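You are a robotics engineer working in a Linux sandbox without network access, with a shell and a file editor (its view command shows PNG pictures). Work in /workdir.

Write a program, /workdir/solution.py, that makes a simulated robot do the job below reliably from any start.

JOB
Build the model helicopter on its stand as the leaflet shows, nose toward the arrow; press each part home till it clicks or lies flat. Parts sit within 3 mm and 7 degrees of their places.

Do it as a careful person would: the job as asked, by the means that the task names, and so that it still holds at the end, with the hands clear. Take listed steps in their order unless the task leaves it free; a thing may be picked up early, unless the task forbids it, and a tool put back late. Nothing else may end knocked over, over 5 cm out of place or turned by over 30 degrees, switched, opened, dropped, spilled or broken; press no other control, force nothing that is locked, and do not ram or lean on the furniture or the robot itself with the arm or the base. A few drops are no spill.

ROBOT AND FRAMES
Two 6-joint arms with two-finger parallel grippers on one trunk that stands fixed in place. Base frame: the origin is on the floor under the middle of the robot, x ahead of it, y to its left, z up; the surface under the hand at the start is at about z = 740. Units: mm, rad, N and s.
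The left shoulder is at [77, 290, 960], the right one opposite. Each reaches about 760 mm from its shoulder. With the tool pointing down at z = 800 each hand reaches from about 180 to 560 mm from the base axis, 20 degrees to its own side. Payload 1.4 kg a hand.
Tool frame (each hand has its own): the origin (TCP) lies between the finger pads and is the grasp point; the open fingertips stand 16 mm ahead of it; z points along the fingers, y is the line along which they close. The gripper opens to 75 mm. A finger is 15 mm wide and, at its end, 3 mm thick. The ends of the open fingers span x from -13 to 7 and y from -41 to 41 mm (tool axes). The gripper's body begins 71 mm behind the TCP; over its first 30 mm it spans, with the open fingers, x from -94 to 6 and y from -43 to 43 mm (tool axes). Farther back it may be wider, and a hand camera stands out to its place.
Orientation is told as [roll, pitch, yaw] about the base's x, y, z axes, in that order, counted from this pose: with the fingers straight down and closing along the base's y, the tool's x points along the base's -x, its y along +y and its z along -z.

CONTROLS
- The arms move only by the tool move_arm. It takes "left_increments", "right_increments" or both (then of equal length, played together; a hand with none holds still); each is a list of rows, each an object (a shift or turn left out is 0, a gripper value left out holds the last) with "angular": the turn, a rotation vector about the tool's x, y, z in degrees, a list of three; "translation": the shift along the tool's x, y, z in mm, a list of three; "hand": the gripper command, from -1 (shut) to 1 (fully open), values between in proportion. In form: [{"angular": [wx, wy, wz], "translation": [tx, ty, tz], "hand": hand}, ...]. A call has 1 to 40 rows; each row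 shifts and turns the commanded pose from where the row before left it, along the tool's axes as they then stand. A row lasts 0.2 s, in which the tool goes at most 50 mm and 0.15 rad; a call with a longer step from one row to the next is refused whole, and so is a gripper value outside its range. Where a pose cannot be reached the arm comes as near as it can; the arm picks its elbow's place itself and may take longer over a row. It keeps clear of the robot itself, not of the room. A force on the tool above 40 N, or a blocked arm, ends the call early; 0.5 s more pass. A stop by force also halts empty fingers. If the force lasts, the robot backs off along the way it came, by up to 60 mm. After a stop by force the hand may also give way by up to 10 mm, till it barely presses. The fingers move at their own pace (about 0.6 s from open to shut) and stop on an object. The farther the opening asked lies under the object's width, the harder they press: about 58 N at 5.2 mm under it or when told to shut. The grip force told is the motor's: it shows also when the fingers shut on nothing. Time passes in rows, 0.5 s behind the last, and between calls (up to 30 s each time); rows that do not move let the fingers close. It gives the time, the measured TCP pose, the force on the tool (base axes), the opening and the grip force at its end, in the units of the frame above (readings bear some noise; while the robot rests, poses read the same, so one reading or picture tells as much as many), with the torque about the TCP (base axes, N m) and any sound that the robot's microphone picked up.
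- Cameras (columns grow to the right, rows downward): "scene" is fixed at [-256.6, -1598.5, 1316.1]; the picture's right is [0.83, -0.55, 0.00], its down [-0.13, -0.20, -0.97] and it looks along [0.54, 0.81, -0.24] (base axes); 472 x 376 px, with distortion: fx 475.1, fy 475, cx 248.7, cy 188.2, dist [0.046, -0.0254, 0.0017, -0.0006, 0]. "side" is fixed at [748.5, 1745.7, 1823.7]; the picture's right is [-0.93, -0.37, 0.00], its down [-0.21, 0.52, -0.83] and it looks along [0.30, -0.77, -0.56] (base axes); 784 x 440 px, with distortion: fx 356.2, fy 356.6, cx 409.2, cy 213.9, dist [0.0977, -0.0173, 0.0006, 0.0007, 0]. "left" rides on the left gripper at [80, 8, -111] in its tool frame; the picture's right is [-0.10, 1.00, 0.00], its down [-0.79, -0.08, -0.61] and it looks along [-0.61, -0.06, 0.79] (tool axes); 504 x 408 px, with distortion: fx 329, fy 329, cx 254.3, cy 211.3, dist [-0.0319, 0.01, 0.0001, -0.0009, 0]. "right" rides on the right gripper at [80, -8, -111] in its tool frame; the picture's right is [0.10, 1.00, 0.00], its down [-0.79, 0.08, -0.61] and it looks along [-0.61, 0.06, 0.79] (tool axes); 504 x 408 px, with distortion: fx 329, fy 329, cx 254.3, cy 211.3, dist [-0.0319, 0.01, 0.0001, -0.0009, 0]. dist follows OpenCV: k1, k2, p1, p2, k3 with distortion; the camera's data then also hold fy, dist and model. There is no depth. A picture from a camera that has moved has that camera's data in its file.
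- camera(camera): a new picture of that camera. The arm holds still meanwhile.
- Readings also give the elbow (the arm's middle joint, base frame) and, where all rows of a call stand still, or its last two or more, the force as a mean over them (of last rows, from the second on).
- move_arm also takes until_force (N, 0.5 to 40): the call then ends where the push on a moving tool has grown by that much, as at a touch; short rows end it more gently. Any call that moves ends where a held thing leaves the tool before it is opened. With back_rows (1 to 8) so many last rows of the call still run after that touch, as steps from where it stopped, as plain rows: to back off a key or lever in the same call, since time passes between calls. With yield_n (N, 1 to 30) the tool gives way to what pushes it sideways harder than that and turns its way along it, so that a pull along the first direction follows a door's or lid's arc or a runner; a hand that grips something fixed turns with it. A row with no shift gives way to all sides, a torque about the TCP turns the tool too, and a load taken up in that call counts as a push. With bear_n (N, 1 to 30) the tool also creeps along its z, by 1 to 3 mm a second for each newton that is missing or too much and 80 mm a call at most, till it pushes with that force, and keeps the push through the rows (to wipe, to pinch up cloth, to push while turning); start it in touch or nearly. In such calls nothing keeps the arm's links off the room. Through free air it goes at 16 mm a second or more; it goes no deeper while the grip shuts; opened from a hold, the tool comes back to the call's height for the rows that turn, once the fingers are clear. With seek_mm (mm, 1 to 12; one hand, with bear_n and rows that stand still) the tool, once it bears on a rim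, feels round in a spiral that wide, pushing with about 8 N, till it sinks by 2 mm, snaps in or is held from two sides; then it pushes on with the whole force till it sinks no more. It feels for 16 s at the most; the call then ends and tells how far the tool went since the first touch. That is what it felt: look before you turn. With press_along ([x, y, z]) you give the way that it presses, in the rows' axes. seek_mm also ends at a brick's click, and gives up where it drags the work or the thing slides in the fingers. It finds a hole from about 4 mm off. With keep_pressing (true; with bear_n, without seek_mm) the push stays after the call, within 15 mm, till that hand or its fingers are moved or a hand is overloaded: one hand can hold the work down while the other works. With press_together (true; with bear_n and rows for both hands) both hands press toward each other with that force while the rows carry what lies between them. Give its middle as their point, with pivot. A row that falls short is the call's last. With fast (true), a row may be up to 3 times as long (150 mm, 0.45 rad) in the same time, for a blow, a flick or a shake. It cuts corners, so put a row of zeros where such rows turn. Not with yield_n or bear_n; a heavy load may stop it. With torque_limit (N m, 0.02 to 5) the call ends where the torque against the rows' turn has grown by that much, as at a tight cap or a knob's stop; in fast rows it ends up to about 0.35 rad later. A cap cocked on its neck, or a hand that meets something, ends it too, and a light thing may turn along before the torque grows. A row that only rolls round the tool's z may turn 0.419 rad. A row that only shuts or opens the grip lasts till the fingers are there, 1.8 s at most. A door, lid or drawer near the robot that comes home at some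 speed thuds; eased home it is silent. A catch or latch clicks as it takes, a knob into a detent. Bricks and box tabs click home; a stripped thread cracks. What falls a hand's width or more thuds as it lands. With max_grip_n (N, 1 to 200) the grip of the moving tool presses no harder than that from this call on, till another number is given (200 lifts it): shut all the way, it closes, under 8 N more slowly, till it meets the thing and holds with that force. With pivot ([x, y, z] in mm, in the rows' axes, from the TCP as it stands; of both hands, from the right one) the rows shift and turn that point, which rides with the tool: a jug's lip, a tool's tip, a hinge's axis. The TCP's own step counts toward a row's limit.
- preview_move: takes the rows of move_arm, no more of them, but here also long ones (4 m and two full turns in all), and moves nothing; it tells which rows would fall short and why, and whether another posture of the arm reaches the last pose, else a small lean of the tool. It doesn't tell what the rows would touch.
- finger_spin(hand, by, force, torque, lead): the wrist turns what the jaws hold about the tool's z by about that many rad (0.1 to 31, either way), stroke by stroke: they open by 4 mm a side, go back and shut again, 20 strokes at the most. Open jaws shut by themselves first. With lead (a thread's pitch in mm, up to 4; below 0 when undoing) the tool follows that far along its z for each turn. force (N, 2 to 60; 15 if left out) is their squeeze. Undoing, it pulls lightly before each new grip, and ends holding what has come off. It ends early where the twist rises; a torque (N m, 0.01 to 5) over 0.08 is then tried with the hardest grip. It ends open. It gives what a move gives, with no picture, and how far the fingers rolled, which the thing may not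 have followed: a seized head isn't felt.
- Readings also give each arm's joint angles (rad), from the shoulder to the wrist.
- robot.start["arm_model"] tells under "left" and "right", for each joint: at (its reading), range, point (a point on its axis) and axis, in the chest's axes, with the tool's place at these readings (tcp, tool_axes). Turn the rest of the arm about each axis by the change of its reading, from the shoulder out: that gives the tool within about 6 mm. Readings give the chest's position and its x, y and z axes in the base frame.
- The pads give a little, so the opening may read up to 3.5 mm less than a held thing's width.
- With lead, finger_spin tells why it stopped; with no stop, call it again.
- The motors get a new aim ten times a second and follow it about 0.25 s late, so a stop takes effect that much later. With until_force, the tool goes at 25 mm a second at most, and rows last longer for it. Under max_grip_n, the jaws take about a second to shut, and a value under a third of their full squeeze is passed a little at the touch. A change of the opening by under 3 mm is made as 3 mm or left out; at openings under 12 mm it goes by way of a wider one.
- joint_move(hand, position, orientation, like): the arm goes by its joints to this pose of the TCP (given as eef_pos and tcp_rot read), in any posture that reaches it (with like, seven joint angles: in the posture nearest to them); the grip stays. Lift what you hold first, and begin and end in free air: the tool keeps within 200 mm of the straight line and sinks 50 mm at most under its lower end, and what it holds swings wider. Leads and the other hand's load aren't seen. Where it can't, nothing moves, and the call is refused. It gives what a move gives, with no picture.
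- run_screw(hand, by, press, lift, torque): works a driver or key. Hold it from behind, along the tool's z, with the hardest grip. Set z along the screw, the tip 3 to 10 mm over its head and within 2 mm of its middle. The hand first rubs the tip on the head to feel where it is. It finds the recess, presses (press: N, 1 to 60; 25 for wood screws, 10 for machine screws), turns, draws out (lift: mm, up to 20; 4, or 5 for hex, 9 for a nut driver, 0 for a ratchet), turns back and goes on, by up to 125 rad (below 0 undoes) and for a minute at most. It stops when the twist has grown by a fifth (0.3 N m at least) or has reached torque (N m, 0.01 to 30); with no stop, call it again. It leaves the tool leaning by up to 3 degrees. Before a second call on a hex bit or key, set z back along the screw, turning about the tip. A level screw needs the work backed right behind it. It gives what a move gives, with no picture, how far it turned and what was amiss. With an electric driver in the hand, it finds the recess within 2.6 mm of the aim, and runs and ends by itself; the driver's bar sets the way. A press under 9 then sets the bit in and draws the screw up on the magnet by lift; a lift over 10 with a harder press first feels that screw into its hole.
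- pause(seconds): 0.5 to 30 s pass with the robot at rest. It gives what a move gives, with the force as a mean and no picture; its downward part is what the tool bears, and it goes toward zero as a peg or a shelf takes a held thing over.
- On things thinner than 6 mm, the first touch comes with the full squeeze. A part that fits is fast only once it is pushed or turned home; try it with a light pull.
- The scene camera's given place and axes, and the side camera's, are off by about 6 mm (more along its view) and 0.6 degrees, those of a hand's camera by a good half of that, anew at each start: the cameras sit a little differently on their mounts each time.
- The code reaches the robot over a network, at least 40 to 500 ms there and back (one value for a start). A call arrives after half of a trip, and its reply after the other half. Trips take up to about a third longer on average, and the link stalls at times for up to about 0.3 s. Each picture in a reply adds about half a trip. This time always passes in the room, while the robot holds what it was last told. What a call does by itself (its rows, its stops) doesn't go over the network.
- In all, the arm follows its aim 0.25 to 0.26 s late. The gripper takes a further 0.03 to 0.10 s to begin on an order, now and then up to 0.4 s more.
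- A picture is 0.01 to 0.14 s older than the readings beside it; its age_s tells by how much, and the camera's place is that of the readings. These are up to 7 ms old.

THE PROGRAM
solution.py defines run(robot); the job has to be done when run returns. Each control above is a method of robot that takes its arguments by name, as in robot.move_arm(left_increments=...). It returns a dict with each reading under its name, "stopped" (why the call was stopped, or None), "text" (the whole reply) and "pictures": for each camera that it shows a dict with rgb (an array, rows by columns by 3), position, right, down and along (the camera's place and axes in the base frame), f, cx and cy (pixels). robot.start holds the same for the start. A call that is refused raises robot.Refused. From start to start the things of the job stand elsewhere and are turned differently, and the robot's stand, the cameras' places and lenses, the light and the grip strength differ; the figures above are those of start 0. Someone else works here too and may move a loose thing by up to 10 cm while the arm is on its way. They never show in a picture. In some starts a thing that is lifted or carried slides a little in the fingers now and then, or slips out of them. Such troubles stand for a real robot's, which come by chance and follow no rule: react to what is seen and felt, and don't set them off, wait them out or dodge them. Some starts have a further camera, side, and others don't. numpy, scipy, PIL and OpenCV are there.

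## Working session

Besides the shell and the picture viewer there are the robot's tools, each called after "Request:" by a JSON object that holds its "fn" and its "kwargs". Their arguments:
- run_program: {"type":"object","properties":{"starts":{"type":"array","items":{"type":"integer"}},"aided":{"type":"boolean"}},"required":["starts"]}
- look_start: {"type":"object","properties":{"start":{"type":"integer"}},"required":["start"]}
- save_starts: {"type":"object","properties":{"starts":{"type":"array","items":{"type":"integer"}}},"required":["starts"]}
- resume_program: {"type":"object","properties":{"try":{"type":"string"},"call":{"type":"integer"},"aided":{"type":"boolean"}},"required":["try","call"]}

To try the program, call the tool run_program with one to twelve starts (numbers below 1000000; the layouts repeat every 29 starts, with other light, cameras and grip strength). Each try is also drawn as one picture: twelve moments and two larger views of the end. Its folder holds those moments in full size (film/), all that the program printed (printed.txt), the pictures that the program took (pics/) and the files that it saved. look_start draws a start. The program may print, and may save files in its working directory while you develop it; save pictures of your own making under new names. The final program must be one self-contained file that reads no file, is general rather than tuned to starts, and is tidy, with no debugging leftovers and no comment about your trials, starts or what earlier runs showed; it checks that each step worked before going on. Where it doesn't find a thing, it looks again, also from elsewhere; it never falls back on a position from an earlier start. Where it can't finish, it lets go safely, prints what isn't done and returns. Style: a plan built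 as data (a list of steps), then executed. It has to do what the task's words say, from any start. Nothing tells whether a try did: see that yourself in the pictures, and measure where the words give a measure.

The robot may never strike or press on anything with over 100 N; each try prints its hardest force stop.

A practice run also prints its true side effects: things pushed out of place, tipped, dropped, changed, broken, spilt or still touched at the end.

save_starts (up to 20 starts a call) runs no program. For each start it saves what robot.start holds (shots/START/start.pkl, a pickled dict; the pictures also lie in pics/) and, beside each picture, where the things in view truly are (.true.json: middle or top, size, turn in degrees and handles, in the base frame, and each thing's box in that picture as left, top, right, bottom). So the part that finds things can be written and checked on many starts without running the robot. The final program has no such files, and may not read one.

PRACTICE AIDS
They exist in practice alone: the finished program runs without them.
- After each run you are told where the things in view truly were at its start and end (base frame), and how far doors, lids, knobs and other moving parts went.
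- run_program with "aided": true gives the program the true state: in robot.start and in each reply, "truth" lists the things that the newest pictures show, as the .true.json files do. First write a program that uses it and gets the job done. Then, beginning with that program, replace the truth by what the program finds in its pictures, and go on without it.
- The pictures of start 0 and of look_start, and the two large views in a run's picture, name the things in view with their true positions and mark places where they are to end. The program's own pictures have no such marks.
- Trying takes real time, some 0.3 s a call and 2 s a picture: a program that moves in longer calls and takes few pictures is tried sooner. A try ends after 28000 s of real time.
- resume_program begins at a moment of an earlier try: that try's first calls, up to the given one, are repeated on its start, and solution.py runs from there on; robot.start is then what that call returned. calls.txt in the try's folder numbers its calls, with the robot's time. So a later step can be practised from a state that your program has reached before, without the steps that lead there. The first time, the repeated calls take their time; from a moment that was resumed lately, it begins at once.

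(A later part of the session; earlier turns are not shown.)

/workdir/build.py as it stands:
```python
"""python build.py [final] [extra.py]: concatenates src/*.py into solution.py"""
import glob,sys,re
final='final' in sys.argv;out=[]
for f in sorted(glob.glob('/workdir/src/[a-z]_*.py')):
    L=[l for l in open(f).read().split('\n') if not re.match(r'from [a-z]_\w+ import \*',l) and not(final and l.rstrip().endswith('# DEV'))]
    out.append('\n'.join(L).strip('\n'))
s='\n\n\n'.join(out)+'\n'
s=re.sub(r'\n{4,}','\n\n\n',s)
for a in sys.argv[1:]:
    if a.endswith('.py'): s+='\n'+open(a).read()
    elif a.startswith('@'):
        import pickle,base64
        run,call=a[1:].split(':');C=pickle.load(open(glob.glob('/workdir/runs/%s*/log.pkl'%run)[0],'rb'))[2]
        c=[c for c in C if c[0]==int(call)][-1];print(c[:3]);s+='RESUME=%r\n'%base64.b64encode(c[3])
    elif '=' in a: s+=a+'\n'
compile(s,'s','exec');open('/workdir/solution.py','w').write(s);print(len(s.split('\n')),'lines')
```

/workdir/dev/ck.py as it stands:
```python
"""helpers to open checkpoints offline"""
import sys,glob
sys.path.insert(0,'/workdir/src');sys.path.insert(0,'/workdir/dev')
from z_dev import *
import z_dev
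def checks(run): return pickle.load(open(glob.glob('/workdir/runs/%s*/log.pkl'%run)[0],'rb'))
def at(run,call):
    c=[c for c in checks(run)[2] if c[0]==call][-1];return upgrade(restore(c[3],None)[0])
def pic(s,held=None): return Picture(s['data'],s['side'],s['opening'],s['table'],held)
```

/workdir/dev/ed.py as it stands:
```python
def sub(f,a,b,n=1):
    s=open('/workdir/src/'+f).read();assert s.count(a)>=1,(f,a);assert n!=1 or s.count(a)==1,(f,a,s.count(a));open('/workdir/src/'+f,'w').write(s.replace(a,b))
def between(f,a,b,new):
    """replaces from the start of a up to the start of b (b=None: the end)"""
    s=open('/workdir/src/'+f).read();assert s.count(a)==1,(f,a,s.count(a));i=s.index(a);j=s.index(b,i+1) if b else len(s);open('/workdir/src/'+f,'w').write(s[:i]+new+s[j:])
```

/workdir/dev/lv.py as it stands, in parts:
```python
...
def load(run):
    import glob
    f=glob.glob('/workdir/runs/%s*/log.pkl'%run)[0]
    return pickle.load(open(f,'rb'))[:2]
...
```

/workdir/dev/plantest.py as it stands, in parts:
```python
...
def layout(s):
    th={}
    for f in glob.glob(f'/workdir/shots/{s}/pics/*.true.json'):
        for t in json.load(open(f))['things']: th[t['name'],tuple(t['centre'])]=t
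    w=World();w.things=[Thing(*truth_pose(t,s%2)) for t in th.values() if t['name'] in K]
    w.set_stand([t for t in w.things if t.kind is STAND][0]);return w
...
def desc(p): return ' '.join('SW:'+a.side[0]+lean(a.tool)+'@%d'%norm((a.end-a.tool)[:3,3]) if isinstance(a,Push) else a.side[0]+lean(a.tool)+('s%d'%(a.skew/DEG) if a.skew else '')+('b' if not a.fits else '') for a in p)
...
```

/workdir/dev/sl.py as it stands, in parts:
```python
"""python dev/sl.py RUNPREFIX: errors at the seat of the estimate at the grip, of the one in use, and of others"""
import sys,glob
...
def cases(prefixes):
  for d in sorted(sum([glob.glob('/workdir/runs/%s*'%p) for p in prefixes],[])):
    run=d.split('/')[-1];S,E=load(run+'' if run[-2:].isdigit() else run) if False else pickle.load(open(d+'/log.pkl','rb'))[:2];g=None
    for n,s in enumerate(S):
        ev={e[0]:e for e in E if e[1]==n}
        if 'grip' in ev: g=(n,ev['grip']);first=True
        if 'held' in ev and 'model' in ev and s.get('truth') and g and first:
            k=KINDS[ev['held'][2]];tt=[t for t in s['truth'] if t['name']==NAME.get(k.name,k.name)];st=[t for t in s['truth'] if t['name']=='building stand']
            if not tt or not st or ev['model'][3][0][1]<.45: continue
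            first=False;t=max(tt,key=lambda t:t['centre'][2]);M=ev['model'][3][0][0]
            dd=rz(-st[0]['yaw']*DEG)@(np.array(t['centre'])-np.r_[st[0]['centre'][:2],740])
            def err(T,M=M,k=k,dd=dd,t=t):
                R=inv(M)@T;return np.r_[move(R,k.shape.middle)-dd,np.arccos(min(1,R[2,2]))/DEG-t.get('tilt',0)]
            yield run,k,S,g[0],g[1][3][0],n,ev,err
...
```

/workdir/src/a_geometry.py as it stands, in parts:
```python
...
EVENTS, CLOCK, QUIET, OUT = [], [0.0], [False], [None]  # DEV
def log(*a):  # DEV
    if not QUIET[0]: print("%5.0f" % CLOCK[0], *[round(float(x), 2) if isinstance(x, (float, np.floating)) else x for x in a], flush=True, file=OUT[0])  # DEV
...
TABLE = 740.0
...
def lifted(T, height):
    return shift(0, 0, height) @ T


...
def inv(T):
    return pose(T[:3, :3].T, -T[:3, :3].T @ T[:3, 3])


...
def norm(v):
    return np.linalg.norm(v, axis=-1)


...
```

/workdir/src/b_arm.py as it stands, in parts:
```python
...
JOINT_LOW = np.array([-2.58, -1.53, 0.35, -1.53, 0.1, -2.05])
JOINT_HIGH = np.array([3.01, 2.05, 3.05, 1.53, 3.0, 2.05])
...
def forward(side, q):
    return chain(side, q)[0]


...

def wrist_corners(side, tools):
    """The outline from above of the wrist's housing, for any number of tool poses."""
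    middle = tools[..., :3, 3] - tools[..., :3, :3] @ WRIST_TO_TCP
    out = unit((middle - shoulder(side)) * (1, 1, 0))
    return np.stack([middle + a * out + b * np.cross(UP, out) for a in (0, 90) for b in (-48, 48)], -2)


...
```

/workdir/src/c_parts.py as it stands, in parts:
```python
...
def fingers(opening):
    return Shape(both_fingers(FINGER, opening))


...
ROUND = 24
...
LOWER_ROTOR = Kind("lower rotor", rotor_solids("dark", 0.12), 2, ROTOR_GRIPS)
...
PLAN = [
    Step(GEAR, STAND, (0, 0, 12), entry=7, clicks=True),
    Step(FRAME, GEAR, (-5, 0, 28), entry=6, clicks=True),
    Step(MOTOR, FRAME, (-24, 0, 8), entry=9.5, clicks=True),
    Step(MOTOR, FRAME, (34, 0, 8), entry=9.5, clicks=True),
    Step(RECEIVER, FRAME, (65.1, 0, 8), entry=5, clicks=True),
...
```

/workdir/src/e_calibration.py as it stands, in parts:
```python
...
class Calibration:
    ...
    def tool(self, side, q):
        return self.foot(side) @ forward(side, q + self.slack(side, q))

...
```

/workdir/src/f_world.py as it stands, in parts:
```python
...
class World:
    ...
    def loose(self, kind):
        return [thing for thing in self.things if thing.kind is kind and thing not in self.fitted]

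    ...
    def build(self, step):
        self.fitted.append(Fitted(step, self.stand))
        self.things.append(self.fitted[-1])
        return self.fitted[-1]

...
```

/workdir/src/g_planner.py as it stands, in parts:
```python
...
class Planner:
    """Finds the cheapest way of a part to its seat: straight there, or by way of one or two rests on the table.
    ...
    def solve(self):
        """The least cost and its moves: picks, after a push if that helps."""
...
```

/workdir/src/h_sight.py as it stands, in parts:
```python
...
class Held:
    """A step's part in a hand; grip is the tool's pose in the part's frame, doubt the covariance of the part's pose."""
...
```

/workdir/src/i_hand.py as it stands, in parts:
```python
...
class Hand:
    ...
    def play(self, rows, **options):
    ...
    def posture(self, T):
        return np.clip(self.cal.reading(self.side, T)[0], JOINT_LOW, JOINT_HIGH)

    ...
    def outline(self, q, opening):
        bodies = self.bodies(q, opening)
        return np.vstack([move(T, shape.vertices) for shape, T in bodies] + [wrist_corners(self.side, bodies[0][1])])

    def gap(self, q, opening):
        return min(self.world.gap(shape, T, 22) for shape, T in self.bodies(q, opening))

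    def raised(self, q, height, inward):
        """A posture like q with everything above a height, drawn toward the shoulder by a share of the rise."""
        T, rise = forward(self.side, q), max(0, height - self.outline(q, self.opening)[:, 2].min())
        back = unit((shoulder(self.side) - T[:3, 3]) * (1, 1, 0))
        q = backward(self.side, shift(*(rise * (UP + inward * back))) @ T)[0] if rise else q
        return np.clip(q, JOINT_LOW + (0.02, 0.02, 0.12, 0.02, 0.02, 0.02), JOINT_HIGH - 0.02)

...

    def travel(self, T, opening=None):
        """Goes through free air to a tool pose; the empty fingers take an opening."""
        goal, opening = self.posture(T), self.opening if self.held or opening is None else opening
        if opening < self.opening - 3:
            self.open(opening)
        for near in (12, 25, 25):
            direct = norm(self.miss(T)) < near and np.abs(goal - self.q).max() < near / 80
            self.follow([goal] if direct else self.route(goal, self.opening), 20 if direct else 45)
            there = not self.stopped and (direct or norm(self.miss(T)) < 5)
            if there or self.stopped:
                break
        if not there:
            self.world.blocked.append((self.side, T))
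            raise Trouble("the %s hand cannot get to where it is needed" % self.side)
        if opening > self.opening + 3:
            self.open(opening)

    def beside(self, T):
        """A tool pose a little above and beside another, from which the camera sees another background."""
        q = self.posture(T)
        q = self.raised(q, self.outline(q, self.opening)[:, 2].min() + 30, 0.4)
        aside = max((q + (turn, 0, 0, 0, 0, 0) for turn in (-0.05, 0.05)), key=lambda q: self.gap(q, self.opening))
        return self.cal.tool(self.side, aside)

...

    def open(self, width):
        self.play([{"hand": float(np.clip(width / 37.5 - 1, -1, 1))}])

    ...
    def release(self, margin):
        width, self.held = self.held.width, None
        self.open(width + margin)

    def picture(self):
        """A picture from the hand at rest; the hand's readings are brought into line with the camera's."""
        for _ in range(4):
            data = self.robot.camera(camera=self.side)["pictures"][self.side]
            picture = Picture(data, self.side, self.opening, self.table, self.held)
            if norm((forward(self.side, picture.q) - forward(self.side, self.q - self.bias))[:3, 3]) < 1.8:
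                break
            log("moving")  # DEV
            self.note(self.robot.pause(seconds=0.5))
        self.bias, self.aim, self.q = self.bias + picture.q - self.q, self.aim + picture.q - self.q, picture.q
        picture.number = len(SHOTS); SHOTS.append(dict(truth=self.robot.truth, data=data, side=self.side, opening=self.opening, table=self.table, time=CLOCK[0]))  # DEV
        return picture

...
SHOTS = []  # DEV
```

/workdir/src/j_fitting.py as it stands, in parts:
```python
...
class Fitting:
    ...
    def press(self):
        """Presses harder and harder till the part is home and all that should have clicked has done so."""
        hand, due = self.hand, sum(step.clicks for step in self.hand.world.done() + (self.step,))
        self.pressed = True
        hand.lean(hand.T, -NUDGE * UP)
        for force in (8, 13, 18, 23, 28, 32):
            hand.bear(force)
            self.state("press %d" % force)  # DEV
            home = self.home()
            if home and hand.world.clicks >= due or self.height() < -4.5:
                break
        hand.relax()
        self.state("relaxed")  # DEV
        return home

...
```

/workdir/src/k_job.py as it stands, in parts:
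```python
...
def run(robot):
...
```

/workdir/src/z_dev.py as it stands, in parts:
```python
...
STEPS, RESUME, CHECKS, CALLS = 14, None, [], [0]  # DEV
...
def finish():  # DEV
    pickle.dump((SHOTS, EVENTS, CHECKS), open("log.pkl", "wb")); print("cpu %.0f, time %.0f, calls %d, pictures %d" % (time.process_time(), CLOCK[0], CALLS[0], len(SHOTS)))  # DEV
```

```bash
cd /workdir && python dev/sm.py 028_start16 | cut -c1-260; python build.py @025_start8:215 STEPS=4
```

```text
##### 028_start16
329/150 motor r+0w18 r+0w18 l+45w18 l-45w18: q0.8
357/163 motor r+0w17 l+45w18 l-45w18: {not there} {find motor 0.47 0.22 0.11 0.12 [282.8 -247.6 749.1]}
376/177 motor l+45w18 l-45w18: {not there} {find motor 0.29 0.05 0.03 0.04 0.02 0.21 0.05 0.04 [290.9 -228.4 749.1]}
396/182 motor r+40s18w18 r-50w18: q0.55
430/197 motor r-49w17: |12 L14
478/223 motor r-50w17: |12 L14
524/251 motor r-50w17: |12 L13
569/276 motor r+40w17 r+45w18 r-45w18:
590/289 motor r+45w18 r-45w18: q0.71
608/300 motor r-44w17: |14 L14
654/326 motor r-44w17: |14 L14
698/351 motor r-45w17: |14 L14
747/376 motor r-45w17 r+0w18 r+0w18: SLID(0.34 0.65 115 [-0.2 -6.9 1.3 0.5 0.1 -1])
757/380 motor r-37w17 l+0w18 l+0w18: {not there} {find motor 0.37 0.16 0.05 0.09 [350 -55.2 749.1]}
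780/391 motor r+25w18 r-65w18: q0.68
809/404 motor r-64w17: |9 L1 s1 SNAP P13 h0.3 R[-1.2 -0.7 0 0.2 -0.2 -0.1] q 0.79 0.64
858/437 motor r-19w18 r-19w18 r+30w18 r-59w18: q0.65
880/450 motor r-20w17 r+30w18 r-59w18:
899/464 motor r+30w18 r-59w18: q0.78
918/475 motor r-60w17: |10 L1 s1 SNAP P13 h1.0 R[-0.8 -0.9 0 0.4 0.3 -0.8] q 0.76 0.76
956/497 receiver r+25w21 r+25w21: q0.74
977/508 receiver r+25w21: |7 L2 s2 SNAP P13 h1.1 R[-0.2 0.3 -0.1 -1.2 -0.5 1.2] q 0.74 0.81
1015/531 battery l+0w23 l+0w23: q0.88
1043/543 battery l+0w23: |5 L4 s1 P8 h0.6 R[-0.7 0.7 -0.5 -1.5 0 2] q 0.69 0.94
1079/567 main shaft r+45w5 r-59w5: {wide 0.53 0.72} q0.67
1115/585 main shaft r-59w4: |16 s-0 SNAP P18 h-2.4 R[0.2 0 0 -0.2 0.4 -0.6] q 0.70 0.70
1161/613 canopy l+14w46 l+14w46: q0.7
1188/626 canopy l+14w45: |12 s7 L1 s2 P32 h1.1
1236/654 canopy l+14w45 l+14w46 l+14w46: R[0 0 0 0 0 0] q 0.70 0.00 R[0 0 0 0 0 0] q 0.70 0.00 R[-0.6 -0.2 -0.4 -0.5 -0.1 0.6] q 0.71 0.96
1260/669 canopy l+14w46 l+14w46: q0.66
1278/684 canopy l+14w45: |12 s4 SNAP P32 h-0.0 R[0.7 0 0.4 -0.4 0.4 1.1] q 0.75 0.79
1321/711 tail boom r-46/t-44w5 r-45/t45w5 l+14w15 l+14w15: q0.67
1356/726 tail boom r-44/t44w4 l+14w15 l+14w15:
1379/740 tail boom l+14w15 l+14w15: q0.77
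1410/753 tail boom l+14w15: |8 L12 s1 SNAP P18 h0.2 R[0.5 0.9 -0.1 -2.5 0.3 2.7] q 0.68 0.68
1478/788 swashplate r-19w24 r-19w24: q0.77
1506/799 swashplate r-19w23: |60 s1 P8 h0.7 R[0.8 1.1 0 0 0.5 0.9] q 0.75 0.79
1562/840 lower rotor l+45w17 l+45w17 l-4w17 l-4w17: q0.71
1597/854 lower rotor l+45w16 l-4w17 l-4w17: {route cost 68.63} SLID(0.1 0.31 214 [-6.4 -13.3 -8 -3.7 -1.7 2.7])
1609/858 lower rotor l+58w16:
1620/862 lower rotor l+58w16: |56 L14
1667/889 lower rotor l+58w16: |47 s-0 P8 h-0.5 R[-0.4 -0.3 -0.1 1.1 0.9 0.6] q 0.60 0.78
1720/928 spacer r-19w14 r-19w14: q0.61
1746/939 spacer r-20w13: |34 s1 P8 h1.3 R[-0.1 -0.6 0 0 0 0.3] q 0.73 0.85
1802/974 upper rotor PUSH:r+35/t-34@146 r+35w17 r+35w17 l+10w17 l+10w17: {pushed [-0.5 0.9 4.3] None} {find upper rotor 0.35 0.08 0.29 0.05 0.13 0.02 0.04 0.05 0.21 0.07 0.04 0.06 [668 -183.8 7} {find upper rotor 0.65 0.64 0.44 0.21 0.15 0.21 0.22 0.12 0.09 0.
1843/992 upper rotor r+35w17 r+35w17 l+10w17 l+10w17: q0.71
1865/1007 upper rotor r+34w16: |13 s2 P8 h1.9 R[0 0.2 1.1 -1.3 -0.8 1.8] q 0.63 0.80
1897/1028 flybar l+14w15 l+14w15: q0.72
1924/1041 flybar l+15w15: |4 s3 SNAP P18 h1.4 R[1.9 0.2 0.3 -0.3 0.5 1.3] q 0.64 0.82
(215, 3, False)
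2265 lines
```

Request:
{"fn": "resume_program", "kwargs": {"try": "025_start8", "call": 215, "aided": true}}

```text
start 8: the program ran to its end; ended at 702 s after 85 calls; force stops 0; side effects: none; picture: runs/029_start8/film.png
truly, at the start (base frame, mm): building stand middle [475.0, -10.0, 749.0], turned -90.0 degrees; flight battery middle [486.0, 186.0, 749.0], turned -27.0 degrees; swashplate middle [523.0, -157.0, 746.0], turned 105.0 degrees; lower rotor middle [627.0, 125.0, 747.0], turned -90.0 degrees; rotor spacer middle [663.0, -154.0, 749.0], turned -107.0 degrees; upper rotor middle [315.0, -2.0, 747.0], turned 108.0 degrees; landing gear middle [334.0, 228.0, 757.0], turned 89.0 degrees; helicopter frame middle [565.0, 185.0, 758.0], turned -90.0 degrees; motor middle [651.0, -85.0, 749.0], turned 68.0 degrees; motor middle [546.0, -376.0, 749.0], turned 127.0 degrees; main shaft middle [644.0, -367.0, 756.0], turned -41.0 degrees; receiver middle [498.0, -418.0, 749.0], turned 153.0 degrees; tail boom middle [385.0, -182.0, 757.0], turned -173.0 degrees; canopy middle [480.0, 310.0, 761.0], turned -121.0 degrees; flybar middle [575.0, -71.0, 749.0], turned -93.0 degrees; shaft block middle [572.0, -280.0, 755.0], turned -90.0 degrees
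truly, at the end (base frame, mm): building stand middle [475.0, -10.0, 749.0], turned -90.0 degrees; flight battery middle [486.0, 186.0, 749.0], turned -27.0 degrees; swashplate middle [523.0, -157.0, 746.0], turned 105.0 degrees; lower rotor middle [627.0, 125.0, 747.0], turned -90.0 degrees; rotor spacer middle [663.0, -154.0, 749.0], turned -107.0 degrees; upper rotor middle [315.0, -2.0, 747.0], turned 108.0 degrees; landing gear middle [475.0, -10.0, 769.0], turned 90.0 degrees; helicopter frame middle [475.0, -5.0, 798.0], turned -89.0 degrees; motor middle [476.0, -39.0, 806.0], turned -134.0 degrees; motor middle [474.0, 19.0, 806.0], turned 148.0 degrees; main shaft middle [644.0, -367.0, 756.0], turned -41.0 degrees; receiver middle [498.0, -418.0, 749.0], turned 153.0 degrees; tail boom middle [385.0, -182.0, 757.0], turned -173.0 degrees; canopy middle [480.0, 310.0, 761.0], turned -121.0 degrees; flybar middle [362.0, -307.0, 749.0], turned -149.0 degrees; dust cover middle [265.0, -750.0, 779.0], turned -90.0 degrees
Not done: fit the receiver; fit the battery; fit the main shaft; fit the canopy; fit the tail boom; fit the swashplate; fit the lower rotor; fit the spacer; fit the upper rotor; fit the flybar
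cpu 12, time 701, calls 300, pictures 16
```

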